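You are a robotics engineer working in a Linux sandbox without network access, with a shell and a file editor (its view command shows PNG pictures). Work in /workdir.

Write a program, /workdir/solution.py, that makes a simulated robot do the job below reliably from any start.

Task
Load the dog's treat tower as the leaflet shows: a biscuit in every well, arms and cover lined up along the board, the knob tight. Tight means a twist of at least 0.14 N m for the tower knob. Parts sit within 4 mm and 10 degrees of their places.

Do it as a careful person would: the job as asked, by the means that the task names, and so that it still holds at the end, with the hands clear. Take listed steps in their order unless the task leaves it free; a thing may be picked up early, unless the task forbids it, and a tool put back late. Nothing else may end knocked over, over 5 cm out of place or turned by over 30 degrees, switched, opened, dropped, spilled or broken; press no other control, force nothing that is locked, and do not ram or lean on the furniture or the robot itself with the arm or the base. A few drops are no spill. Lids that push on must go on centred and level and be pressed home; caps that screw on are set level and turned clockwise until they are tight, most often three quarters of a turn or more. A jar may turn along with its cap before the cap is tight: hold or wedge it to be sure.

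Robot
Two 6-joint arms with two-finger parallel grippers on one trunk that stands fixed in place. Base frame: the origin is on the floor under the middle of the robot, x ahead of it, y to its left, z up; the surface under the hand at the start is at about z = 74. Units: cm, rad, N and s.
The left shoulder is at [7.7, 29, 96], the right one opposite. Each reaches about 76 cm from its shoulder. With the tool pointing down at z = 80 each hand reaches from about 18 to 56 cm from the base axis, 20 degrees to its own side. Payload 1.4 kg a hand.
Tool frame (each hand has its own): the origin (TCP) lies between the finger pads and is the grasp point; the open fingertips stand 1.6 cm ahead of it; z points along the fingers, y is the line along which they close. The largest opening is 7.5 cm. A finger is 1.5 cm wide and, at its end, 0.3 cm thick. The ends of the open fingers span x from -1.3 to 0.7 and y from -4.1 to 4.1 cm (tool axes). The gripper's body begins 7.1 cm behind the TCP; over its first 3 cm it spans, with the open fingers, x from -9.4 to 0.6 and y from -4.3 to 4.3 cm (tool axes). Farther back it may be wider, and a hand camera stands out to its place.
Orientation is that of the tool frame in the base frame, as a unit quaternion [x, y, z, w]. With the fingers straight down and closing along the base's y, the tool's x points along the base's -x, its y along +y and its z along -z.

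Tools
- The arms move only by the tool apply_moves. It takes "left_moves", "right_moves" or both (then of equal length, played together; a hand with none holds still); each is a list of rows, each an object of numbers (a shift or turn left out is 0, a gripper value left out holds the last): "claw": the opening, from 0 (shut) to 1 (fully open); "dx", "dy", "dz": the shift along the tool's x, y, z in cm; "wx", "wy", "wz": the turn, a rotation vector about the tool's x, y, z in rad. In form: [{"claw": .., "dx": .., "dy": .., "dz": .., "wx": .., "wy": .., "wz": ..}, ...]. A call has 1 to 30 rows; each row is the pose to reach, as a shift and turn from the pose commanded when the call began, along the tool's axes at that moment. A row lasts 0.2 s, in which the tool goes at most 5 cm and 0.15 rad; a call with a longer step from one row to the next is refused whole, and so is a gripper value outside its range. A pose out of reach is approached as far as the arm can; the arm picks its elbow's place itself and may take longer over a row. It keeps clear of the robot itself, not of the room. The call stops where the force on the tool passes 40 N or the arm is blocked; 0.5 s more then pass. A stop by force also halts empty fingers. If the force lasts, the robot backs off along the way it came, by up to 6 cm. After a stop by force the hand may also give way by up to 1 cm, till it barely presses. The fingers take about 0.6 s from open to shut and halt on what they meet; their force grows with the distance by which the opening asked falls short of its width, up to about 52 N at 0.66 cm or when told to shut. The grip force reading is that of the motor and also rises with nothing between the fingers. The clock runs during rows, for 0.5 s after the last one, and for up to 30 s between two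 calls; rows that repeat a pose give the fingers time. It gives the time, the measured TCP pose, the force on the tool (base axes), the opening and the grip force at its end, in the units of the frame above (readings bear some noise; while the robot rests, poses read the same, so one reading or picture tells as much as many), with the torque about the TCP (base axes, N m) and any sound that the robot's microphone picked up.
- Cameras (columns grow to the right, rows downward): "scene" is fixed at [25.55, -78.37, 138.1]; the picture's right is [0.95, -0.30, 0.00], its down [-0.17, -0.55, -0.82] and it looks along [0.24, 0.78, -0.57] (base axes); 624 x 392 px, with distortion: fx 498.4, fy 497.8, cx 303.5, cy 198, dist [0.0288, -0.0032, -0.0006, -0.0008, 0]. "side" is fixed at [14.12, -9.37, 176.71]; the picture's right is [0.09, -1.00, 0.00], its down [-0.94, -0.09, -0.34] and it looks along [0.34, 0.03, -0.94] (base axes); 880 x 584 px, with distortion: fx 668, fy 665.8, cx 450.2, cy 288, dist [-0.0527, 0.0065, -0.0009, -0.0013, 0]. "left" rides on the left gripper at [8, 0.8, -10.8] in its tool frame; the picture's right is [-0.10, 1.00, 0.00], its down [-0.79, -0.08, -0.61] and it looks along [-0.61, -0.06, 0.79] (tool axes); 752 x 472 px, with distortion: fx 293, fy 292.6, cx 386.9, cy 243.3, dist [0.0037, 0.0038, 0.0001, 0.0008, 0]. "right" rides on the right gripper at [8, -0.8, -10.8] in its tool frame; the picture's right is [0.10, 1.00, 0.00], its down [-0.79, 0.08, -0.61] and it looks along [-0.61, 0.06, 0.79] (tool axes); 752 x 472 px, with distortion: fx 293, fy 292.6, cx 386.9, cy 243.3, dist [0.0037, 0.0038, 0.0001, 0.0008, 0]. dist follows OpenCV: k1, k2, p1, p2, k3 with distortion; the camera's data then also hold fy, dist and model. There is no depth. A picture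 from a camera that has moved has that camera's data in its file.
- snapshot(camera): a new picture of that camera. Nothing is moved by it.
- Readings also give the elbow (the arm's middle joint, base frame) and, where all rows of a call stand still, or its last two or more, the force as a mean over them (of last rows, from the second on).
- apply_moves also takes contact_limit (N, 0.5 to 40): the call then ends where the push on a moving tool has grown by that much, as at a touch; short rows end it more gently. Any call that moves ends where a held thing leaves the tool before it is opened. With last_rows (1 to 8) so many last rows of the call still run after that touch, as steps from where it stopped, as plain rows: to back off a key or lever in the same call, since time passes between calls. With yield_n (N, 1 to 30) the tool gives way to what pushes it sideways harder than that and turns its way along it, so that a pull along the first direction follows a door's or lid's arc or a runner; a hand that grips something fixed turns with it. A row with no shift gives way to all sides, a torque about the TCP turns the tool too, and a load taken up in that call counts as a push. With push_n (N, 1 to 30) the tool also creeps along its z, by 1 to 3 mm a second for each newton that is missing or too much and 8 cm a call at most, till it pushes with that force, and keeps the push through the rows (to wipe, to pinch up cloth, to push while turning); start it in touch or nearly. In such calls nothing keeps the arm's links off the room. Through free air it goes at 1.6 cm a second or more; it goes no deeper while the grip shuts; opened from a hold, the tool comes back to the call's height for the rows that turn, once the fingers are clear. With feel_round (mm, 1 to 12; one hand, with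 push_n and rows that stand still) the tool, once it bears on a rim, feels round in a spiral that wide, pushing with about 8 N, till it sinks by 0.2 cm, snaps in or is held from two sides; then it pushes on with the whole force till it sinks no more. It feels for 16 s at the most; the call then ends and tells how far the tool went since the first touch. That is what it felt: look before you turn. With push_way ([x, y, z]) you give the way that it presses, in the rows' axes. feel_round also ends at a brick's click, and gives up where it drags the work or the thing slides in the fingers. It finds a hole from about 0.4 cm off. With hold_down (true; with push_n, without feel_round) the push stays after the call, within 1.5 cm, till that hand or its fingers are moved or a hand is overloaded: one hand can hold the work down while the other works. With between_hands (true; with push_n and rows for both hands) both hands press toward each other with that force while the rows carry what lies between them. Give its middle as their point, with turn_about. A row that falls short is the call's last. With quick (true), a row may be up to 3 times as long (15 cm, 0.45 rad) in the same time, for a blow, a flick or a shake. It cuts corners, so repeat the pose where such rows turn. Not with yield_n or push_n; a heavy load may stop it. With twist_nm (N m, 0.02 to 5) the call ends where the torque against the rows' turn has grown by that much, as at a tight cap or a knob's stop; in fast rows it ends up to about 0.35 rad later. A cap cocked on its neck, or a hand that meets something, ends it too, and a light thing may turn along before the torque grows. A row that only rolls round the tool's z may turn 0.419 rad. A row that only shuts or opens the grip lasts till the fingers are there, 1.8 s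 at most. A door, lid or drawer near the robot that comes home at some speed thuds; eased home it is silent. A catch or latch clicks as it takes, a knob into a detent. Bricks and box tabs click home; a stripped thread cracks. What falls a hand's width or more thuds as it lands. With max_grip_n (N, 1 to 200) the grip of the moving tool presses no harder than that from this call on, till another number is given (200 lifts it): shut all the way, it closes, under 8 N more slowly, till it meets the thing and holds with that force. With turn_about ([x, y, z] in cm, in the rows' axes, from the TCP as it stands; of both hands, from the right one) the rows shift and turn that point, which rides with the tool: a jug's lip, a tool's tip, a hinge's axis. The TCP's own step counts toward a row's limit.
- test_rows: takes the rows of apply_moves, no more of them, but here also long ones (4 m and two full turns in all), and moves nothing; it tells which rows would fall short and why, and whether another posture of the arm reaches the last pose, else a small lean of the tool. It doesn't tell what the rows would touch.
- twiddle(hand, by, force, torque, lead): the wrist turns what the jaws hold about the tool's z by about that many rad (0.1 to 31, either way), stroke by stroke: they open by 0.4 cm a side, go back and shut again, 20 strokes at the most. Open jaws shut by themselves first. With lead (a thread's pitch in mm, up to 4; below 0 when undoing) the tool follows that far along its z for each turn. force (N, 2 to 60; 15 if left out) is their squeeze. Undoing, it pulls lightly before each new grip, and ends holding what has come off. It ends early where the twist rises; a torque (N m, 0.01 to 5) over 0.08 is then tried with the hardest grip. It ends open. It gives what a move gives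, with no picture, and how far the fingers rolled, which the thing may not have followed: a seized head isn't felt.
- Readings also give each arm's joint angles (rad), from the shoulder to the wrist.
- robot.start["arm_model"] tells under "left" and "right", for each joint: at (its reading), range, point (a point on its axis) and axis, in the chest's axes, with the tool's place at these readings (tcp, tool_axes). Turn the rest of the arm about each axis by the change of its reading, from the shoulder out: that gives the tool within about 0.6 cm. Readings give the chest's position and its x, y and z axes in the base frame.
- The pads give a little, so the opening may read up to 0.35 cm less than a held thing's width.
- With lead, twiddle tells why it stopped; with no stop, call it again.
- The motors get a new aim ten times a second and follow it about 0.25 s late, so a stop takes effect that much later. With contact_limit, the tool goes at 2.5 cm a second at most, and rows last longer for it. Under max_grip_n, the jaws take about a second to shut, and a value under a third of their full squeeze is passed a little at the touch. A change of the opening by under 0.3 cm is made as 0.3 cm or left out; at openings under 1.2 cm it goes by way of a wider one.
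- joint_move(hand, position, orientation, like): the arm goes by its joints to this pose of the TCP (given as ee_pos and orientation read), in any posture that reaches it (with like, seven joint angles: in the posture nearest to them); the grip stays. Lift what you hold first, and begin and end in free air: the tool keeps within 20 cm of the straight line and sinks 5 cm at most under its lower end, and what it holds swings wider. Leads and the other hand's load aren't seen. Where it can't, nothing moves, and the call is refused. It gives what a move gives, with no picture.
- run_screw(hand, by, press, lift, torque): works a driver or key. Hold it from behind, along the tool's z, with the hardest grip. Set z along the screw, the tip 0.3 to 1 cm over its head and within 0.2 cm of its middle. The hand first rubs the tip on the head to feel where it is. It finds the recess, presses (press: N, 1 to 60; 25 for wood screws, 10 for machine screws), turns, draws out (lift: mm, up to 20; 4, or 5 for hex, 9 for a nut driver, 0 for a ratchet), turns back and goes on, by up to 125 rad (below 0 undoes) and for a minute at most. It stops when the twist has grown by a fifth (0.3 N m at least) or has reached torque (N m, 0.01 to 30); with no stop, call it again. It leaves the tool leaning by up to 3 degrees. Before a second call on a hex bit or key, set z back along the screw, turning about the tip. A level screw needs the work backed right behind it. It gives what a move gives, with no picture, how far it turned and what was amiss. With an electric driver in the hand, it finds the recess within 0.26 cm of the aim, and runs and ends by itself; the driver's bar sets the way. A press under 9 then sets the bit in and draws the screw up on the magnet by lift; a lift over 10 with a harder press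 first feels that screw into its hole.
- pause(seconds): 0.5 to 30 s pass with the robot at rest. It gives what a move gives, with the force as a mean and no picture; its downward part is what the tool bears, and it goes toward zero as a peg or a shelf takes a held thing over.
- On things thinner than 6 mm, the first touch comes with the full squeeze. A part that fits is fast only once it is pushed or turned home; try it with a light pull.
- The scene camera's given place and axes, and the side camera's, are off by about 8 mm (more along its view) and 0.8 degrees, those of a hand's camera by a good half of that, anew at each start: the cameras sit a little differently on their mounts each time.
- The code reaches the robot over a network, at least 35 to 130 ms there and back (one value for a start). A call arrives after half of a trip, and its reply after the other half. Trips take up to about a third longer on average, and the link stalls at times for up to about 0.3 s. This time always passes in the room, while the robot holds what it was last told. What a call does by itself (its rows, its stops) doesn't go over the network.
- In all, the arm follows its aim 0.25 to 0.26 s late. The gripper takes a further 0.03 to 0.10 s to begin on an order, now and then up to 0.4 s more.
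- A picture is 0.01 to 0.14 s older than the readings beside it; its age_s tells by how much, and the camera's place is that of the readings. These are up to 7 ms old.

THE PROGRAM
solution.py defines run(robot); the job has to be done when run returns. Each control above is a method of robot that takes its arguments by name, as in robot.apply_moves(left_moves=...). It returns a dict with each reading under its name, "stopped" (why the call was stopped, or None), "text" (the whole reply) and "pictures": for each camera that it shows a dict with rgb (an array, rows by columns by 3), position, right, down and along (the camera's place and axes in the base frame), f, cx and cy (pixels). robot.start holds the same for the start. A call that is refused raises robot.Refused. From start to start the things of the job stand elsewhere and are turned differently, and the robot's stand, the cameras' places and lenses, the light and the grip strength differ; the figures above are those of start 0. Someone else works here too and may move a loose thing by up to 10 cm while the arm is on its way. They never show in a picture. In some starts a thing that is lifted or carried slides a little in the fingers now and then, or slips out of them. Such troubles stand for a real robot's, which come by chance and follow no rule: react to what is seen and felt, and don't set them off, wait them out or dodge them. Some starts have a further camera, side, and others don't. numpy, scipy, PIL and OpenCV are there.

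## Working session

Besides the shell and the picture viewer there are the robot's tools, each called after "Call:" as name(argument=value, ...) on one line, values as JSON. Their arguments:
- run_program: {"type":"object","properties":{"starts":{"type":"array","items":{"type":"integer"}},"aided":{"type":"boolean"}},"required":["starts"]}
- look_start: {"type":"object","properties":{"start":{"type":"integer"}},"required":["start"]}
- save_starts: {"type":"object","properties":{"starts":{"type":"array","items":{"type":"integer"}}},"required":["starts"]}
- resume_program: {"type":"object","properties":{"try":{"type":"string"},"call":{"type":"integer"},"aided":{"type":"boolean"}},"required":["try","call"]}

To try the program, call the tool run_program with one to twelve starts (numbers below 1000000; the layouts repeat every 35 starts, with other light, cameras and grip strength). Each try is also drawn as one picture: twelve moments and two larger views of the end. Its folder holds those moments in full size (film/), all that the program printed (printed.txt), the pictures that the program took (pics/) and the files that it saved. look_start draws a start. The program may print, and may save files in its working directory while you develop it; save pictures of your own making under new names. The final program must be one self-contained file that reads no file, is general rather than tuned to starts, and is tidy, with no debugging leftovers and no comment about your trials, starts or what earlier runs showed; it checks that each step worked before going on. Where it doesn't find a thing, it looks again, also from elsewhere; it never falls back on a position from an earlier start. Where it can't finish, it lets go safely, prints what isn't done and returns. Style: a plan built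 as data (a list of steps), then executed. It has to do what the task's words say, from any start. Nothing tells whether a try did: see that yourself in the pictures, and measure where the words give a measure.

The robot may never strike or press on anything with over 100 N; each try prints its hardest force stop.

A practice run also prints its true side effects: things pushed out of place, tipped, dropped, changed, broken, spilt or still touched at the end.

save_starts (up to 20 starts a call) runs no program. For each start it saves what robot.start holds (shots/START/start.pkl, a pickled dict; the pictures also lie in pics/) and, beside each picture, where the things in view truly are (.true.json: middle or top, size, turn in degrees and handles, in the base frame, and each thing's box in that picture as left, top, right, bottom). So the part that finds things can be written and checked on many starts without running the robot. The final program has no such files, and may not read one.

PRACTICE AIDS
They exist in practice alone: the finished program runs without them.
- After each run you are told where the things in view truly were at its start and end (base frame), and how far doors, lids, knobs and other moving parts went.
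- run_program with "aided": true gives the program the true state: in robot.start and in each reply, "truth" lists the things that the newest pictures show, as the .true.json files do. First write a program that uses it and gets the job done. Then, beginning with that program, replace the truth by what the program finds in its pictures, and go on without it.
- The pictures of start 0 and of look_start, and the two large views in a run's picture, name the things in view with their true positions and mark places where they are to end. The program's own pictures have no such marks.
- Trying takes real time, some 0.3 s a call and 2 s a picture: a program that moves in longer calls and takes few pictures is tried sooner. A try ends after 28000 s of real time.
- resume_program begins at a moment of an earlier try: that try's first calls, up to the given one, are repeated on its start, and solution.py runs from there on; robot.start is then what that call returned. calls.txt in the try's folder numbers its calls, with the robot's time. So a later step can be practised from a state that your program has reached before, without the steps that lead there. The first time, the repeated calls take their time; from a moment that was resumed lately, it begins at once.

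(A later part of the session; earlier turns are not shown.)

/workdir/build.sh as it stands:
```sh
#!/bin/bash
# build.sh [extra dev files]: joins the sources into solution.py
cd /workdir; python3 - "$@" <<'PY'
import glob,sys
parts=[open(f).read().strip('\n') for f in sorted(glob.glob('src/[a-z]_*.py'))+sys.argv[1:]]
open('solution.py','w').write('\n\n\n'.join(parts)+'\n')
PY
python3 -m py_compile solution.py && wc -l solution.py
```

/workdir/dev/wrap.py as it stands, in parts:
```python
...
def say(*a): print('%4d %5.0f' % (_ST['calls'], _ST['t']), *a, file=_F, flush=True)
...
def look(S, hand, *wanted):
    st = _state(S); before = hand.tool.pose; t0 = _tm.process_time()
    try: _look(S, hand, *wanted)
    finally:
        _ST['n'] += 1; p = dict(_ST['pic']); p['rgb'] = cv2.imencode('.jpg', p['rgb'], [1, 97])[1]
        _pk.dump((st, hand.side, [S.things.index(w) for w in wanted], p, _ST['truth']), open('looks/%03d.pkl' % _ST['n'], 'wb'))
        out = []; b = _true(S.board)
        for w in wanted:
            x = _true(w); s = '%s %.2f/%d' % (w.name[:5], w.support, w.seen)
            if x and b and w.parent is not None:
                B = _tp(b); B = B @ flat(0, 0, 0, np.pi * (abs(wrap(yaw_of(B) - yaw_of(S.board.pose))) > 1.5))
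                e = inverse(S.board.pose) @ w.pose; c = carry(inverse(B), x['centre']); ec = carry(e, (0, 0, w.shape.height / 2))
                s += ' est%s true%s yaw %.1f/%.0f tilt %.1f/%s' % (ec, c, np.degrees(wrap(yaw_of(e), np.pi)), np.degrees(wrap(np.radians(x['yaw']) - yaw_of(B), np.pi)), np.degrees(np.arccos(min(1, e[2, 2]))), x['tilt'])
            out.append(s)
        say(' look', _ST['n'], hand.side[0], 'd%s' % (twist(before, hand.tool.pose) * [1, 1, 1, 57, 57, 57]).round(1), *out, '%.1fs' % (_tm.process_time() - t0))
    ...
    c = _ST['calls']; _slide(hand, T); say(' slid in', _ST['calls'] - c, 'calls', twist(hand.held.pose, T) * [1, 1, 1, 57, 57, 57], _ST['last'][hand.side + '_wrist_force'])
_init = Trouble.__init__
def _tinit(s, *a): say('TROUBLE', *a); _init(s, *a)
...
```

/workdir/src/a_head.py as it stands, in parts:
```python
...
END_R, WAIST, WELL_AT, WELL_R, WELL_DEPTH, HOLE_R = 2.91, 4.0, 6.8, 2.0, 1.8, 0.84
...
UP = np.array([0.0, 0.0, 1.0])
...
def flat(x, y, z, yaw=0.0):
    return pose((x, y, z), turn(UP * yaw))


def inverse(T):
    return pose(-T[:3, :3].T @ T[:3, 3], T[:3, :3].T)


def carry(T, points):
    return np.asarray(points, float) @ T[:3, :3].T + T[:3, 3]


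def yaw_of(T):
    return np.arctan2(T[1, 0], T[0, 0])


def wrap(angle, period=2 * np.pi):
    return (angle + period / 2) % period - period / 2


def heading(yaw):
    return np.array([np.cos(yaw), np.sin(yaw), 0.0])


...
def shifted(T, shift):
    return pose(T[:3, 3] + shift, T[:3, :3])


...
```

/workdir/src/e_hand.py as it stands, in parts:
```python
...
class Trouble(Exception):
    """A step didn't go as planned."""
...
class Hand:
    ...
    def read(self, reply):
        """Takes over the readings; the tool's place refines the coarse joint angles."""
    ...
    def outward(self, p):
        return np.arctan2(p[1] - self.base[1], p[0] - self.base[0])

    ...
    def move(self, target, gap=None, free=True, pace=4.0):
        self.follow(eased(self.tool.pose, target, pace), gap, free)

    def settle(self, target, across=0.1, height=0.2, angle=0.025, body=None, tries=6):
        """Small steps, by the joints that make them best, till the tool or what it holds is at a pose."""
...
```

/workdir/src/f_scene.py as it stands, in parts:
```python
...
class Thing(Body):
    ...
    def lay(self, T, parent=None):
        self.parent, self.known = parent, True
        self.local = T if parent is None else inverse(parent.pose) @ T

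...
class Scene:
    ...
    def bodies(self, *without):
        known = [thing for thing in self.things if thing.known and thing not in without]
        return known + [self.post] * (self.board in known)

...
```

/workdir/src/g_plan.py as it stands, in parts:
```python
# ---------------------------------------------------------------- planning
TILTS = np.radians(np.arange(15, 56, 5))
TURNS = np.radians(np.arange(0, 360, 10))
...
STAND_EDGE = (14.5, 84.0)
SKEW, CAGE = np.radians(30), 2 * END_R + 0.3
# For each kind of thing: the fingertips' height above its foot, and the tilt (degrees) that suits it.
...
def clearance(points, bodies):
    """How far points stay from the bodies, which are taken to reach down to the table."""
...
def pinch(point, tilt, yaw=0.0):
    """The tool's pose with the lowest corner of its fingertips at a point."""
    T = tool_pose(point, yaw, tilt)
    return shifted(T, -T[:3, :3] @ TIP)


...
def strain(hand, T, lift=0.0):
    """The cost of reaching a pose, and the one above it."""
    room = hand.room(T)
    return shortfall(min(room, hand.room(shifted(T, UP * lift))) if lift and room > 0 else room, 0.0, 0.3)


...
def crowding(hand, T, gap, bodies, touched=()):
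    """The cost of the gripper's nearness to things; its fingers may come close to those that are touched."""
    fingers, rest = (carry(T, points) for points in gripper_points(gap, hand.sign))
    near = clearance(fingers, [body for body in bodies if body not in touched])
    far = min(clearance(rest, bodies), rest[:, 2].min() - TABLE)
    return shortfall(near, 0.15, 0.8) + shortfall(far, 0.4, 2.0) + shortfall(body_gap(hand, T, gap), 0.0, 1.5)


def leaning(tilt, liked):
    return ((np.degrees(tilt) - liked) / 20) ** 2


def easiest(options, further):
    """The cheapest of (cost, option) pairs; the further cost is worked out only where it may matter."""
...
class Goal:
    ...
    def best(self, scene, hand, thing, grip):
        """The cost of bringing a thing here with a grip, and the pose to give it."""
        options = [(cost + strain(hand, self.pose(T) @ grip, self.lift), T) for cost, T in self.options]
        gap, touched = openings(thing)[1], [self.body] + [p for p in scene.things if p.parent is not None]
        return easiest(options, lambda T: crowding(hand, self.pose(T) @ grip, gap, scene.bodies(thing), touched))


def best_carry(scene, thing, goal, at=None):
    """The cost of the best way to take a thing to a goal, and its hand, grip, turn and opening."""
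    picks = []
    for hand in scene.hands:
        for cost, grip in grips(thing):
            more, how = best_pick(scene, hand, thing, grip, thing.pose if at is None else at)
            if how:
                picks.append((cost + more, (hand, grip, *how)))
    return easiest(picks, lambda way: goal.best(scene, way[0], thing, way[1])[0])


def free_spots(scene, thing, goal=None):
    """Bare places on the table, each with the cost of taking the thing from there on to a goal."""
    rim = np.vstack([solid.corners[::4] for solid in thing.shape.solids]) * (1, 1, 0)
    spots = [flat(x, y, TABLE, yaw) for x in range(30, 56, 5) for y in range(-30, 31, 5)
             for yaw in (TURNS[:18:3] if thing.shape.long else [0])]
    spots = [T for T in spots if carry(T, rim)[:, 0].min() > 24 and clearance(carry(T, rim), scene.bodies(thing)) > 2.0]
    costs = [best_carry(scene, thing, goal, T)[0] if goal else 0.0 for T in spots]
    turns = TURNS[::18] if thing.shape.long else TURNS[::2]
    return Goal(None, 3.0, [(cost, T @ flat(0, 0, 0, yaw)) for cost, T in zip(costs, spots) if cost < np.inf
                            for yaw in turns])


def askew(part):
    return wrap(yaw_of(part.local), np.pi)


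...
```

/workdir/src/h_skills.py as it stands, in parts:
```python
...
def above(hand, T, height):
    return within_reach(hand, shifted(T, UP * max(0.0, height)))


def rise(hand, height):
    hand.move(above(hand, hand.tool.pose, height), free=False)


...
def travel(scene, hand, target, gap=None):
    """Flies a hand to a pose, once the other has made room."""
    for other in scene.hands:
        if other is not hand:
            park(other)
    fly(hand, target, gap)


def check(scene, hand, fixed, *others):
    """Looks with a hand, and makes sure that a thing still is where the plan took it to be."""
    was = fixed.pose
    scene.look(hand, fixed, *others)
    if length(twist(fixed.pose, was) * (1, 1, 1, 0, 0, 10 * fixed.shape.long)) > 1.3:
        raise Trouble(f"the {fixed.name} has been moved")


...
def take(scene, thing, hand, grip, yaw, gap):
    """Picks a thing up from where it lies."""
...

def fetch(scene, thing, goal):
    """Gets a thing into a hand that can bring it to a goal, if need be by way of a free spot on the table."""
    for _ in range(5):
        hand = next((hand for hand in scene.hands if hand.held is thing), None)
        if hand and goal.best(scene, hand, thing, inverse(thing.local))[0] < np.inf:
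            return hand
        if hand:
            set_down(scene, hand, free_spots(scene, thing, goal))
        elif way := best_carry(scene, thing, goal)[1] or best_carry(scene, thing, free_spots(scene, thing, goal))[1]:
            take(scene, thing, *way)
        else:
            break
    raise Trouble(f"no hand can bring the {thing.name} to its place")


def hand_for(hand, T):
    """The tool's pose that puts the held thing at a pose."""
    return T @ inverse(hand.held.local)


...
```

```bash
cd /workdir && cat > dev/ed.py <<'E'
def sub(p,old,new):
    p='/workdir/'+p; s=open(p).read(); assert s.count(old)==1,(p,old,s.count(old)); open(p,'w').write(s.replace(old,new))
def cut(p,a,b,new):
    p='/workdir/'+p; s=open(p).read(); i=s.index(a); j=s.index(b,i) if b else len(s); open(p,'w').write(s[:i]+new+s[j:])
E
cd dev && python3 - <<'E'
from ed import *
p='src/g_plan.py'
sub(p,'TILTS = np.radians(np.arange(15, 56, 5))','TILTS = np.radians([15, 20, 25, 30, 35, 40, 45, 48, 51, 54])')
sub(p,'''    """The cost of the best way to take a thing to a goal, and its hand, grip, turn and opening."""''','''    """The cost of the best way to take a thing (and bring it to a goal), and its hand, grip, turn and opening."""''')
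sub(p,'''lambda way: goal.best(scene, way[0], thing, way[1])[0])''','''lambda way: goal.best(scene, way[0], thing, way[1])[0] if goal else 0.0)''')
sub(p,'''def free_spots(scene, thing, goal=None):''','''def room_at(scene, thing, T):
    """How far a thing that lay at a pose would be from the others."""
    rim = np.vstack([solid.points[::4] for solid in thing.shape.solids]) * (1, 1, 0)
    return clearance(carry(T, rim), scene.bodies(thing))


def free_spots(scene, thing, goal=None):''')
sub(p,'''    rim = np.vstack([solid.corners[::4] for solid in thing.shape.solids]) * (1, 1, 0)
''','')
sub(p,'''    spots = [T for T in spots if carry(T, rim)[:, 0].min() > 24 and clearance(carry(T, rim), scene.bodies(thing)) > 2.0]
''','''    spots = [T for T in spots if T[0, 3] > 34 * thing.shape.long and room_at(scene, thing, T) > 2.0]
''')
sub(p,'''def askew(part):''','''def trailed(T, way, distance):
    """Where a part comes to lie when its end at -x is drawn so far toward a heading."""
    yaw = way + np.pi + 2 * np.arctan(np.tan(wrap(yaw_of(T) - way - np.pi) / 2) * np.exp(-distance / TRAIL))
    return flat(*(carry(T, (-WELL_AT, 0, 0)) + heading(way) * distance + heading(yaw) * WELL_AT), yaw)


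def best_drag(scene, part):
    """The cost of the best way to draw a part to where it can be taken, and its hand, first pose, shift and outcome."""
    options = []
    for hand in scene.hands:
        for T in (part.pose, part.pose @ flat(0, 0, 0, np.pi)):
            end = carry(T, (-WELL_AT, 0, part.shape.height - 0.9))
            poses = [(leaning(tilt, 40), pinch(end, tilt, hand.outward(end))) for tilt in TILTS]
            cost, first = easiest(poses, lambda P: strain(hand, P, 3.0) + crowding(hand, P, 0.0, scene.bodies(part)))
            options += [(cost + 0.2 * distance, (hand, first, T, hand.outward(end) + np.pi + aside, distance))
                        for aside in np.linspace(-0.8, 0.8, 5) for distance in (5, 8, 11, 14)]

    def further(option):
        hand, first, T, way, distance = option
        if min(room_at(scene, part, trailed(T, way, d)) for d in np.linspace(2, distance, 5)) < 0.8:
            return np.inf
        last = shifted(first, heading(way) * distance)
        return (strain(hand, last, 3.0) + crowding(hand, last, 0.0, scene.bodies(part))
                + best_carry(scene, part, None, trailed(T, way, distance))[0])

    return easiest(options, further)


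def askew(part):''')
sub(p,'''SKEW, CAGE =''','''TRAIL = 12.0
SKEW, CAGE =''')
p='src/h_skills.py'
cut(p,'def fetch(','def hand_for(','''def drag(scene, part):
    """Draws a part nearer, with shut fingertips on one of its ends."""
    _, way = best_drag(scene, part)
    if way is None:
        raise Trouble(f"no hand reaches the {part.name}")
    hand, first, T, toward, distance = way
    local = inverse(part.pose) @ first
    travel(scene, hand, above(hand, first, 6.0), 0.0)
    check(scene, hand, part)
    first = part.pose @ local
    hand.move(shifted(first, 1.4 * UP), pace=2.0)
    hand.settle(shifted(first, 1.4 * UP), across=0.4, angle=0.04)
    hand.move(first, free=False)
    hand.move(shifted(first, heading(toward) * distance), free=False, pace=1.5)
    part.lay(trailed(T, toward, distance))
    rise(hand, 8.0)
    scene.look(hand, part)


def fetch(scene, thing, goal):
    """Gets a thing into a hand that can bring it to a goal, if need be by way of another place on the table."""
    for _ in range(6):
        hand = next((hand for hand in scene.hands if hand.held is thing), None)
        if hand and goal.best(scene, hand, thing, inverse(thing.local))[0] < np.inf:
            return hand
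        if hand:
            set_down(scene, hand, free_spots(scene, thing, goal))
        elif thing.shape.long and best_carry(scene, thing, None)[1] is None:
            drag(scene, thing)
        elif way := best_carry(scene, thing, goal)[1] or best_carry(scene, thing, free_spots(scene, thing, goal))[1]:
            take(scene, thing, *way)
        else:
            break
    raise Trouble(f"no hand can bring the {thing.name} to its place")


''')
sub('dev/wrap.py',"_init = Trouble.__init__","""_come = come_down
def come_down(scene, w, layers):
    if w: say(' sweep', 'push' if w.way else 'gather %d' % len(layers), w.hand.side, np.degrees([w.start, w.end, w.tilt]).round())
    return _come(scene, w, layers)
_drag = drag
def drag(scene, part): say(' drag', part.name); _drag(scene, part)
_setd = set_down
def set_down(*a): say(' set_down'); _setd(*a)
_init = Trouble.__init__""")
sub('dev/wrap.py',"""                s += ' est%s true%s yaw""","""                if w.shape.long and not w.held: s += ' yaw %.1f/%.0f' % (np.degrees(wrap(yaw_of(e), np.pi)), np.degrees(wrap(np.radians(x['yaw']) - yaw_of(B), np.pi)))
                else: s += ' est%s true%s yaw""")
E
(python3 kinsim.py 3 6 19 > k1.txt 2>&1 & python3 kinsim.py 23 27 31 > k2.txt 2>&1; wait; cat k1.txt k2.txt); ../build.sh dev/wrap.py
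```

```text
3 blR40 (g1R40/20) biL54 biR40 yeR40 (g2R40/10) biL40 biR40 grR35 (pR40/40) (g3L51/-5) biL40 biR40 coL45 (pL45/-50) (g3R40/5) | room 0.04 clear 0.96 post 1.21 body 3.68 rows 1208.00 t12
6 blR51 (pR45/50) biL40 biL45 yeL40 (pL40/-40) (g2L40/5) biL40 biL40 DRAG grR51 (pR45/50) (g3L51/-5) biL40 biL45 coL35 (pL40/-60) (g3L45/5) | room 0.11 clear 1.59 post 1.21 body 3.06 rows 1176.00 t13
19 blR45 (pR40/30) biL40 biR40 yeL40 (g2L40/-10) biR40 biR40 grR35 (pR40/50) (g3R51/-5) biL40 biR40 DRAG coL35 (pL40/-40) (g3L40/5) | room 0.08 clear 1.42 post 1.20 body 1.77 rows 1236.00 t16
23 blR45 (pR45/60) biR48 biR40 yeL25 DOWN yeR45 (pR45/60) (g2R54/-5) biR45 biR40 grR54 (pR45/40) (g3R54/-5) biR48 biR40 coL30 DOWN coR45 (pR48/60) (g3R54/-5) | room 0.04 clear 1.43 post 1.21 body 3.15 rows 1355.00 t77
27 blR45 (pR40/30) biL40 biR40 yeL48 (pL40/-40) (g2R40/5) biR40 biL40 DRAG grR35 (pR40/50) (g3L51/-5) biL40 biR40 coL48 (pL40/-40) (g3R40/5) | room 0.07 clear 1.44 post 1.21 body 5.63 rows 1324.00 t13
31 blR45 biL40 biR40 DRAG yeL40 (pL40/-40) (g2R40/5) biL40 biL40 grR40 (g2R40/5) biL40 biL40 coL35 (pL40/-50) (g3R40/5) | room 0.07 clear 1.41 post 1.21 body 3.86 rows 1234.00 t11
1702 solution.py
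```

```bash
cd /workdir && wc -l src/*.py && cat src/a_head.py src/b_shapes.py
```

```text
   82 src/a_head.py
  152 src/b_shapes.py
  295 src/c_vision.py
   77 src/d_arm.py
  223 src/e_hand.py
  234 src/f_scene.py
  199 src/g_plan.py
  313 src/h_skills.py
   30 src/z_main.py
 1605 total
"""Loads the dog's treat tower: arm, two biscuits (three times), cover, knob."""
from functools import lru_cache

import cv2
import numpy as np
from scipy.optimize import least_squares
from scipy.spatial import ConvexHull
from scipy.spatial.transform import Rotation

# ---------------------------------------------------------------- sizes (cm)
TABLE = 74.0
BOARD_L, BOARD_W, BOARD_H, BOARD_CORNER = 28.0, 17.0, 3.25, 2.25
POST_R, POST_H, STUD_R, STUD_TOP = 0.79, 11.65, 0.38, 12.9
END_R, WAIST, WELL_AT, WELL_R, WELL_DEPTH, HOLE_R = 2.91, 4.0, 6.8, 2.0, 1.8, 0.84
ARM_H, COVER_H = 2.4, 1.4
BISCUIT_R, BISCUIT_H = 1.5, 1.47
KNOB_R, KNOB_H, KNOB_SIDES = 1.97, 2.38, 12
FULL_GAP = 7.5
UP = np.array([0.0, 0.0, 1.0])


# ---------------------------------------------------------------- poses
def turn(v):
    return cv2.Rodrigues(np.asarray(v, float))[0]


def turn_vector(R):
    return Rotation.from_matrix(R).as_rotvec()


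def pose(p=(0, 0, 0), R=np.eye(3)):
    T = np.eye(4)
    T[:3, :3], T[:3, 3] = R, p
    return T


def flat(x, y, z, yaw=0.0):
    return pose((x, y, z), turn(UP * yaw))


def inverse(T):
    return pose(-T[:3, :3].T @ T[:3, 3], T[:3, :3].T)


def carry(T, points):
    return np.asarray(points, float) @ T[:3, :3].T + T[:3, 3]


def yaw_of(T):
    return np.arctan2(T[1, 0], T[0, 0])


def wrap(angle, period=2 * np.pi):
    return (angle + period / 2) % period - period / 2


def heading(yaw):
    return np.array([np.cos(yaw), np.sin(yaw), 0.0])


def length(v):
    return float(np.linalg.norm(v))


def twist(T, target):
    """The shift and the turn, in base axes, that lead from one pose to another."""
    return np.r_[target[:3, 3] - T[:3, 3], turn_vector(target[:3, :3] @ T[:3, :3].T)]


def twisted(T, step):
    return pose(T[:3, 3] + step[:3], turn(step[3:]) @ T[:3, :3])


def shifted(T, shift):
    return pose(T[:3, 3] + shift, T[:3, :3])


def tool_pose(p, yaw, tilt):
    """Fingers down, closing level, and swung by tilt toward the heading yaw."""
    return pose(p, turn(UP * yaw) @ turn([0, -tilt, 0]) @ np.diag([-1.0, 1.0, -1.0]))


# ---------------------------------------------------------------- shapes
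class Solid:
    """A convex body: its faces, and points along its edges that may lie on its outline."""

    def __init__(self, corners, spacing=0.45):
        self.corners = corners = np.asarray(corners, float)
        hull = ConvexHull(corners)
        self.planes = np.unique(hull.equations.round(6), axis=0)
        self.uppers = self.planes[self.planes[:, 2] > -0.01]
        self.middle = (corners.min(0) + corners.max(0)) / 2
        self.radius = np.linalg.norm(corners - self.middle, axis=1).max()
        rows = []
        for face, others in enumerate(hull.neighbors):
            for k, other in enumerate(others):
                one, two = hull.equations[face], hull.equations[other]
                if other > face and one[:3] @ two[:3] < 0.99999:
                    a, b = corners[np.delete(hull.simplices[face], k)]
                    n = int(np.ceil(length(b - a) / spacing))
                    rows += [np.r_[a + (b - a) * (i + 0.5) / n, (b - a) / n, one[:3], two[:3]] for i in range(n)]
        self.points, self.steps, self.face_a, self.face_b = np.split(np.array(rows), 4, axis=1)

    def outline(self, eye):
        """Points, edge steps and outward directions of the outline as seen from eye."""
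        sight = eye - self.points
        on = (sight * self.face_a).sum(1) * (sight * self.face_b).sum(1) < 0
        return self.points[on], self.steps[on], (self.face_a + self.face_b)[on]

    def entry(self, eye, points, grow=0.0):
        """Where each ray from eye enters the body (1 is at its point; inf is a miss)."""
        rays = points - eye
        out = np.full(len(points), np.inf)
        near = (np.linalg.norm(np.cross(rays, self.middle - eye), axis=1)
                < (self.radius + 2 * grow + 0.1) * np.linalg.norm(rays, axis=1))
        if near.any():
            room = grow - self.planes[:, 3] - self.planes[:, :3] @ eye
            rate = rays[near] @ self.planes[:, :3].T
            rate[np.abs(rate) < 1e-9] = 1e-9
            at = room / rate
            first = np.where(rate < 0, at, 0).max(1)
            last = np.where(rate > 0, at, np.inf).min(1)
            out[near] = np.where(first < last, first, np.inf)
        return out


def circle(radius, sides=32, x=0.0):
    a = np.arange(sides) * 2 * np.pi / sides
    return np.c_[x + radius * np.cos(a), radius * np.sin(a)]


def rounded_rectangle(half_x, half_y, corner):
    a = np.linspace(0, np.pi / 2, 7)
    quarter = np.c_[half_x - corner + corner * np.cos(a), half_y - corner + corner * np.sin(a)]
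    return np.vstack([quarter * (i, j) for i in (1, -1) for j in (1, -1)])


def prism(outline, low, high, bevel):
    """An upright prism with bevelled rims; outline(inset) gives its corners."""
    rings = [(bevel, low), (0, low + bevel), (0, high - bevel), (bevel, high)]
    return Solid(np.vstack([np.c_[outline(i), np.full(len(outline(i)), z)] for i, z in rings]))


def box(xs, ys, zs):
    return Solid([(x, y, z) for x in xs for y in ys for z in zs], spacing=2.0)


class Shape:
    """Convex bodies, round holes (x, radius) in the top face, and the weight (N)."""

    def __init__(self, solids, height, holes=(), weight=0.0):
        self.solids, self.height, self.holes, self.weight = solids, height, holes, weight
        self.long = max(np.abs(solid.corners[:, 0]).max() for solid in solids) > 5

    def open_to(self, eye, points):
        """Which points are seen through a hole in the top face."""
        out = np.zeros(len(points), bool)
        for x, radius in self.holes if eye[2] > self.height + 1 else ():
            through = eye + (points - eye) * (self.height - eye[2]) / np.minimum(points[:, 2:] - eye[2], -0.1)
            out |= ((np.hypot(through[:, 0] - x, through[:, 1]) < radius - 0.05)
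                    & (np.hypot(points[:, 0] - x, points[:, 1]) < radius))
        return out

    def hole_rims(self, eye):
        """Points, edge steps and directions into the hole, for what shows of each dark opening."""
        for x, radius in self.holes if eye[2] > self.height + 1 else ():
            centre = np.array([x, 0, 0])
            way = np.c_[circle(1.0, 24), np.zeros(24)]
            rings = [(radius + HOLE_BEVEL, self.height), (radius, self.height - HOLE_BEVEL)]
            for (r, z), (r_other, z_other) in (rings, rings[::-1]):
                points = centre + way * r + UP * z
                through = eye + (points - eye) * (z_other - eye[2]) / (z - eye[2])
                on = np.linalg.norm((through - centre)[:, :2], axis=1) < r_other
                yield points[on], np.cross(UP, way[on]) * r * np.pi / 12, -way[on]


HOLE_BEVEL = 0.07
ARM_BEVEL, BOARD_BEVEL = 0.08, 0.35


def swivel_shape(height, wells, weight):
    def waist(inset):
        return np.array([(x, y * (WAIST / 2 - inset)) for x in (-WELL_AT, WELL_AT) for y in (-1, 1)])

    ends = [prism(lambda inset, x=x: circle(END_R - inset, x=x), 0, height, ARM_BEVEL) for x in (-WELL_AT, WELL_AT)]
    holes = [(0, HOLE_R)] + [(x, WELL_R) for x in (-WELL_AT, WELL_AT) if wells]
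    return Shape(ends + [prism(waist, 0, height, ARM_BEVEL)], height, holes, weight)


def make_shapes():
    return {
        "arm": swivel_shape(ARM_H, True, 0.8),
        "cover": swivel_shape(COVER_H, False, 0.6),
        "biscuit": Shape([prism(lambda i: circle(BISCUIT_R - i, 24), 0, BISCUIT_H, 0.1)], BISCUIT_H),
        "knob": Shape([prism(lambda i: circle(KNOB_R - i, KNOB_SIDES), 0, KNOB_H, 0.04)], KNOB_H),
        "board": Shape([prism(lambda i: rounded_rectangle(BOARD_L / 2 - i, BOARD_W / 2 - i, BOARD_CORNER - i),
                              0, BOARD_H, BOARD_BEVEL)], BOARD_H),
        "post": Shape([prism(lambda i: circle(POST_R - i, 24), BOARD_H - 0.3, POST_H, 0.25),
                       prism(lambda i: circle(STUD_R - i, 16), POST_H - 0.2, STUD_TOP, 0.08)], STUD_TOP),
    }


SHAPES = make_shapes()

# A finger's sections: z, far x, near x, and its inner and outer face from the pad's plane.
FINGER = [(1.6, -0.45, 0.7, 0.0, 0.2), (0.6, -1.45, 0.7, 0.0, 0.32), (-1.25, -3.0, 0.7, 0.06, 0.66),
          (-4.85, -6.0, 0.7, 0.15, 2.12), (-5.7, -7.0, 0.7, 0.24, 2.35)]


def finger_shape(side):
    def section(z, far, near, inner, outer):
        return [(x, side * y, z) for x in (far, near) for y in (inner, outer)]

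    return Shape([Solid(section(*a) + section(*b), 0.25) for a, b in zip(FINGER, FINGER[1:])], 0.0)


FINGERS = {side: finger_shape(side) for side in (-1, 1)}
PALM = Shape([box((-9.4, 0.7), (-6.2, 6.2), (-7.1, -5.7)), box((-9.4, 0.7), (-4.6, 4.6), (-20.0, -7.1))], 0.0)


@lru_cache
def gripper_points(gap, sign):
    """Points on the underside of a gripper: those of its fingertips, and all others."""
    edges = np.vstack([solid.points[::2] for solid in FINGERS[1].solids]) + (0, gap / 2, 0)
    fingers = np.vstack([edges, edges * (1, -1, 1)])
    palm = [(x, y, -5.7) for x in np.linspace(-9.4, 0.7, 11) for y in np.linspace(-6, 6, 13)]
    flank = [(0.7, y, z) for y in np.linspace(-4.3, 4.3, 9) for z in np.linspace(-10, -6, 5)]
    wrist = [(x, y, z) for x, y in circle(3.2, 12, -4.4) for z in np.linspace(-20, -11, 7)]
    stalk = [(x, 0.7 * sign, -11.6) for x in np.linspace(-1, 7, 9)]
    cube = np.array([(x, y, z) for x in (-1, 0, 1) for y in (-1, 0, 1) for z in (-1, 0, 1)]) * 1.15
    camera = cube @ turn([0, 0.658, 0]) + (8.67, 0.7 * sign, -11.67)
    return fingers, np.vstack([palm, flank, wrist, stalk, camera])
```

```bash
cd /workdir && cat src/e_hand.py src/d_arm.py
```

```text
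# ---------------------------------------------------------------- motion
# For each joint: stiffness (N cm/rad), half the band in which friction holds it, how far it sags,
# half its backlash, and the scatter of a small step (rad).
STIFFNESS = np.array([8000, 8000, 8000, 1000, 1000, 1000.0])
FRICTION = np.array([0.007, 0.027, 0.015, 0.017, 0.014, 0.014])
SAG = np.array([0, 0.006, 0.003, 0.0015, 0.001, 0])
BACKLASH = np.array([0.0033, 0, 0, 0, 0.0025, 0.0015])
SCATTER = np.array([0.0012, 0.004, 0.005, 0.003, 0.0015, 0.0015])


class Trouble(Exception):
    """A step didn't go as planned."""


def between(a, b, shift=4.0, angle=0.12):
    """Poses on the straight way from a to b, no more than so far apart."""
    step = twist(a, b)
    n = max(1, int(np.ceil(max(length(step[:3]) / shift, length(step[3:]) / angle))))
    return [twisted(a, step * (i + 1) / n) for i in range(n)]


def eased(a, b, shift=4.0, angle=0.12):
    """The same way, slowing down toward its end."""
    step = twist(a, b)
    n = int(np.ceil(1.5 * max(length(step[:3]) / shift, length(step[3:]) / angle))) + 2
    t = (np.arange(n) + 1) / n
    return [twisted(a, step * k) for k in t * t * (3 - 2 * t)]


def gripper(tool, gap):
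    """The two fingers and the palm."""
    fingers = [Body("finger", pose((0, s * gap / 2, 0)), FINGERS[s], "dark", tool) for s in (-1, 1)]
    return fingers + [Body("palm", pose(), PALM, None, tool)]


class Hand:
    """One arm: where its tool truly is, and moves that allow for its soft, sticking joints."""

    def __init__(self, robot, side):
        self.robot, self.side, self.sign = robot, side, 1 if side == "left" else -1
        self.chain = Chain(robot.start, side)
        self.base = self.chain.points[0] * (1, 1, 0)
        self.offset, self.shift, self.fix = np.zeros(6), np.zeros(3), np.zeros(6)
        self.lead = {1: FRICTION - SAG, -1: -FRICTION - SAG}
        self.links = self.chain.rest
        self.held = None
        self.tool = Body("tool", pose())
        mount = inverse(self.reading(robot.start)) @ camera_pose(robot.start["pictures"][side])
        self.camera = Body("camera", mount, parent=self.tool)
        self.read(robot.start)
        self.home, self.aim, self.adrift = self.motors, self.chain.forward(self.motors), True

    def reading(self, reply):
        return pose(reply[self.side + "_ee_pos"], Rotation.from_quat(reply[self.side + "_orientation"]).as_matrix())

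    def read(self, reply):
        """Takes over the readings; the tool's place refines the coarse joint angles."""
        q = np.array(reply[self.side + "_joint angles"])[self.chain.moving]
        T, J = self.chain.jacobian(q)
        weighed = J.T * np.repeat([1 / 0.02, 1 / 0.0015], 3) ** 2
        self.motors = q + np.linalg.solve(weighed @ J + np.eye(6) / 0.0008 ** 2, weighed @ twist(T, self.reading(reply)))
        self.links = np.clip(self.links, self.motors - BACKLASH, self.motors + BACKLASH)
        self.gap, self.squeeze = reply[self.side + "_finger_gap"], reply[self.side + "_grip_force"]
        self.tool.local = twisted(self.modelled(), self.fix)

    def adjust(self, offset):
        """Sets the joints' offsets. Those of the wrist leave the tool's place at the start as it was read."""
        turned = self.chain.forward(self.home + offset * (0, 0, 0, 1, 1, 1))
        self.offset, self.shift = offset, twist(turned, self.chain.forward(self.home))[:3]
        self.forget()

    def forget(self):
        """Drops the correction from the last picture, which holds only nearby."""
        self.fix = np.zeros(6)
        self.tool.local = self.modelled()

    def modelled(self, links=None):
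        return shifted(self.chain.forward((self.links if links is None else links) + self.offset), self.shift)

    def angles(self, T):
        return self.chain.solve(shifted(twisted(T, -self.fix), -self.shift)) - self.offset

    def room(self, T):
        return self.chain.room(self.angles(T))

    def outward(self, p):
        return np.arctan2(p[1] - self.base[1], p[0] - self.base[0])

    def picture(self):
        return self.robot.snapshot(camera=self.side)["pictures"][self.side]

    def bend(self, q, force=(0, 0, 0)):
        """How far the aim must lead the joints to bear what is held, and to push with a force."""
        T, J = self.chain.jacobian(q)
        wrench = np.r_[force, 0, 0, 0.0]
        if self.held:
            lift = UP * self.held.shape.weight
            wrench += np.r_[lift, cross(T[:3, :3] @ self.held.local[:3, 3], lift)]
        return J.T @ wrench / STIFFNESS

    def centred(self, q):
        """The aim at which friction holds the motors at q most surely."""
        return q + (self.lead[1] + self.lead[-1]) / 2 + self.bend(q)

    def synchronise(self):
        """In free air, makes the commanded pose known again by commanding the present one."""
        aim = self.chain.forward(self.centred(self.motors))
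        reply = self.robot.joint_move(hand=self.side, position=aim[:3, 3].tolist(),
                                      orientation=Rotation.from_matrix(aim[:3, :3]).as_quat().tolist())
        self.aim, self.adrift = aim, False
        self.read(reply)

    def send(self, aims, gap=None, **options):
        """Commands joint angles, a row each, and with them an opening."""
        rows, last = [], self.aim
        for q in aims:
            T = self.chain.forward(np.clip(q, self.chain.low, self.chain.high))
            rows += between(last, T, 4.8, 0.14)
            last = T
        for first in range(0, len(rows), 30):
            moves = []
            for T in rows[first:first + 30]:
                step = inverse(self.aim) @ T
                numbers = np.r_[step[:3, 3], turn_vector(step[:3, :3])].tolist()
                moves.append(dict(zip(("dx", "dy", "dz", "wx", "wy", "wz"), numbers)))
                if gap is not None:
                    moves[-1]["claw"] = gap / FULL_GAP
            self.command(moves, T, **options)

    def command(self, moves, aim, **options):
        reply = self.robot.apply_moves(**{self.side + "_moves": moves}, **options)
        self.aim = self.reading(reply) if reply["stopped"] else aim
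        self.read(reply)
        if self.held and "left the tool" in (reply["stopped"] or ""):
            self.lose()
        if "out of reach" in reply["text"]:
            self.aim, self.adrift = self.chain.forward(self.centred(self.motors)), True
            raise Trouble(f"the {self.side} hand fell short")
        if reply["stopped"]:
            raise Trouble(reply["stopped"])

    def lose(self):
        """Notes that the held thing is gone, and has to be looked for."""
        thing, self.held = self.held, None
        thing.local, thing.parent, thing.known = flat(*thing.place[:2], TABLE, yaw_of(thing.pose)), None, False

    def aims(self, path, force=(0, 0, 0)):
        """Aims that lead each joint along a path by its friction and its backlash."""
        trail, slack, out = self.links, self.motors - self.links, []
        for q in path:
            trail = np.clip(trail, q - 0.002, q + 0.002)
            way = np.where(np.abs(q - trail) > 0.001, np.sign(q - trail), 0)
            slack = np.where(way, way * BACKLASH, slack)
            lead = (self.lead[1] * (1 + way) + self.lead[-1] * (1 - way)) / 2
            out.append(q + slack + lead + self.bend(q, force))
        return out, way, q + slack

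    def run(self, path, gap=None, free=True):
        """Follows a path of joint angles; in free air, learns each joint's lead from where it stops."""
        before = self.motors
        aims, way, motors = self.aims(path)
        aims += [aims[-1], self.centred(motors)]
        self.links = path[-1]
        self.send(aims, gap)
        if free and not self.adrift:
            short = np.clip(motors - self.motors, -0.012, 0.012)
            rate = np.where(np.abs(motors - before) > 0.015, 0.4, 0.15)
            for s in (1, -1):
                self.lead[s] = self.lead[s] + short * rate * np.where(way == s, 1, 0.3 * np.abs(way))

    def follow(self, poses, gap=None, free=True):
        path = [self.angles(T) for T in poses]
        if min(self.chain.room(q) for q in path) < min(-0.04, self.chain.room(self.links) - 0.02):
            raise Trouble(f"the {self.side} hand doesn't reach that far")
        self.run(path, gap, free)

    def move(self, target, gap=None, free=True, pace=4.0):
        self.follow(eased(self.tool.pose, target, pace), gap, free)

    def settle(self, target, across=0.1, height=0.2, angle=0.025, body=None, tries=6):
        """Small steps, by the joints that make them best, till the tool or what it holds is at a pose."""
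        body = body or self.tool
        allowed = np.array([across, across, height, angle, angle, 1.5 * angle])
        for attempt in range(tries + 1):
            miss = twist(body.pose, target) / allowed
            if max(length(miss[:2]), abs(miss[2]), length(miss[3:5]), abs(miss[5])) < 1:
                return True
            if attempt < tries:
                T, J = self.chain.jacobian(self.links + self.offset)
                J[:3] += np.cross(J[3:].T, body.place - self.tool.place).T
                self.run([self.links + surest_step(J / allowed[:, None], miss)] * 2)
        return False

    def grip(self, gap, force=200):
        """Opens or shuts the fingers where they are."""
        for _ in range(3):
            before = self.gap
            self.command([{"claw": gap / FULL_GAP}], self.aim, max_grip_n=force)
            if abs(self.gap - gap) < 0.15 or abs(self.gap - before) < 0.05:
                break

    def grip_lightly(self, width):
        """Shuts the fingers by steps that end almost at rest, till they just feel a brittle thing."""
        for gap in width - np.array([0.03, 0.07, 0.1, 0.13]):
            for wider in (0.7, 0.31, 0.0):
                self.grip(gap + wider)
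            if self.squeeze > 0.6:
                break


def surest_step(J, miss):
    """The joint steps that leave the least miss, counting the scatter of each joint that is moved."""
    best, least = None, np.inf
    for choice in range(1, 64):
        moved = (choice >> np.arange(6)) & 1 > 0
        step = np.zeros(6)
        step[moved] = np.linalg.solve(J[:, moved].T @ J[:, moved] + 100 * np.eye(moved.sum()), J[:, moved].T @ miss)
        left = length(miss - J @ step) ** 2 + ((J * SCATTER)[:, moved] ** 2).sum()
        if left < least and np.abs(step[moved]).min() > 0.0012:
            best, least = step, left
    return np.zeros(6) if best is None else best


# ---------------------------------------------------------------- kinematics
def cross(a, b):
    return np.array([a[1] * b[2] - a[2] * b[1], a[2] * b[0] - a[0] * b[2], a[0] * b[1] - a[1] * b[0]])


def angle_about(axis, a, b):
    """The turn about an axis that leads from one direction to another."""
    return np.arctan2(axis @ cross(a, b), a @ b - (a @ axis) * (b @ axis))


class Chain:
    """The six moving joints of one arm: swing, shoulder, elbow, and the wrist's pitch, yaw and roll."""

    def __init__(self, start, side):
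        model = start["arm_model"][side]
        chest = pose(start["chest position"], np.array(start["chest axes"]).T)
        self.moving = [i for i, (low, high) in enumerate(model["range"]) if high > low]
        self.rest = np.array(model["at"])[self.moving]
        self.low, self.high = np.array(model["range"])[self.moving].T
        self.points = p = carry(chest, np.array(model["point"])[self.moving])
        axes = np.array(model["axis"])[self.moving] @ chest[:3, :3].T
        self.axes = a = axes / np.linalg.norm(axes, axis=1)[:, None]
        self.tool = chest @ pose(model["tcp"], Rotation.from_matrix(np.array(model["tool_axes"]).T).as_matrix())
        self.wrist = p[5] + a[5] * ((p[4] - p[5]) @ a[5])

    def links(self, q):
        """How each link has moved from its rest."""
        T, out = np.eye(4), []
        for point, axis, angle in zip(self.points, self.axes, q - self.rest):
            R = turn(axis * angle)
            T = T @ pose(point - R @ point, R)
            out.append(T)
        return np.array(out)

    def forward(self, q):
        return self.links(q)[-1] @ self.tool

    def joints(self, q):
        """The tool's pose, and each joint's place and axis."""
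        links = self.links(q)
        places = np.einsum("nij,nj->ni", links[:, :3, :3], self.points) + links[:, :3, 3]
        return links[-1] @ self.tool, places, np.einsum("nij,nj->ni", links[:, :3, :3], self.axes)

    def jacobian(self, q):
        T, places, axes = self.joints(q)
        return T, np.vstack([np.cross(axes, T[:3, 3] - places).T, axes.T])

    def solve(self, target):
        """The joint angles for a pose, elbow up; the arm stretches toward one that is too far."""
        p, a = self.points, self.axes
        motion = target @ inverse(self.tool)
        wrist = carry(motion, self.wrist)
        swing = angle_about(a[0], self.wrist - p[0], wrist - p[0])
        back = turn(-swing * a[0])
        wrist, R = back @ (wrist - p[0]) + p[0], back @ motion[:3, :3]
        along = R @ a[5]
        sideways = a[1] * np.sign(cross(a[4], a[5]) @ a[1])
        yaw = np.arcsin(np.clip(along @ sideways, -1, 1)) - np.arcsin(a[5] @ sideways)
        yawed = turn(a[4] * yaw)
        pitch = angle_about(a[1], yawed @ a[5], along)
        pitched = turn(a[1] * pitch)
        roll = angle_about(a[5], a[4], (pitched @ yawed).T @ R @ a[4])
        span = wrist - pitched @ (self.wrist - p[3]) - p[1]
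        upper, fore = p[2] - p[1], p[3] - p[2]
        bend = np.arccos(np.clip((span @ span - upper @ upper - fore @ fore) / (2 * length(upper) * length(fore)), -1, 1))
        elbow = bend - angle_about(a[1], upper, fore)
        shoulder = angle_about(a[1], upper + turn(a[1] * elbow) @ fore, span)
        return self.rest + [swing, shoulder, elbow, pitch - shoulder - elbow, yaw, roll]

    def room(self, q):
        """How far the joints are from their stops, and the elbow from being straight."""
        return min((q - self.low).min(), (self.high - q).min(), (q[2] - STRAIGHT) / 2)


STRAIGHT = 0.34
```

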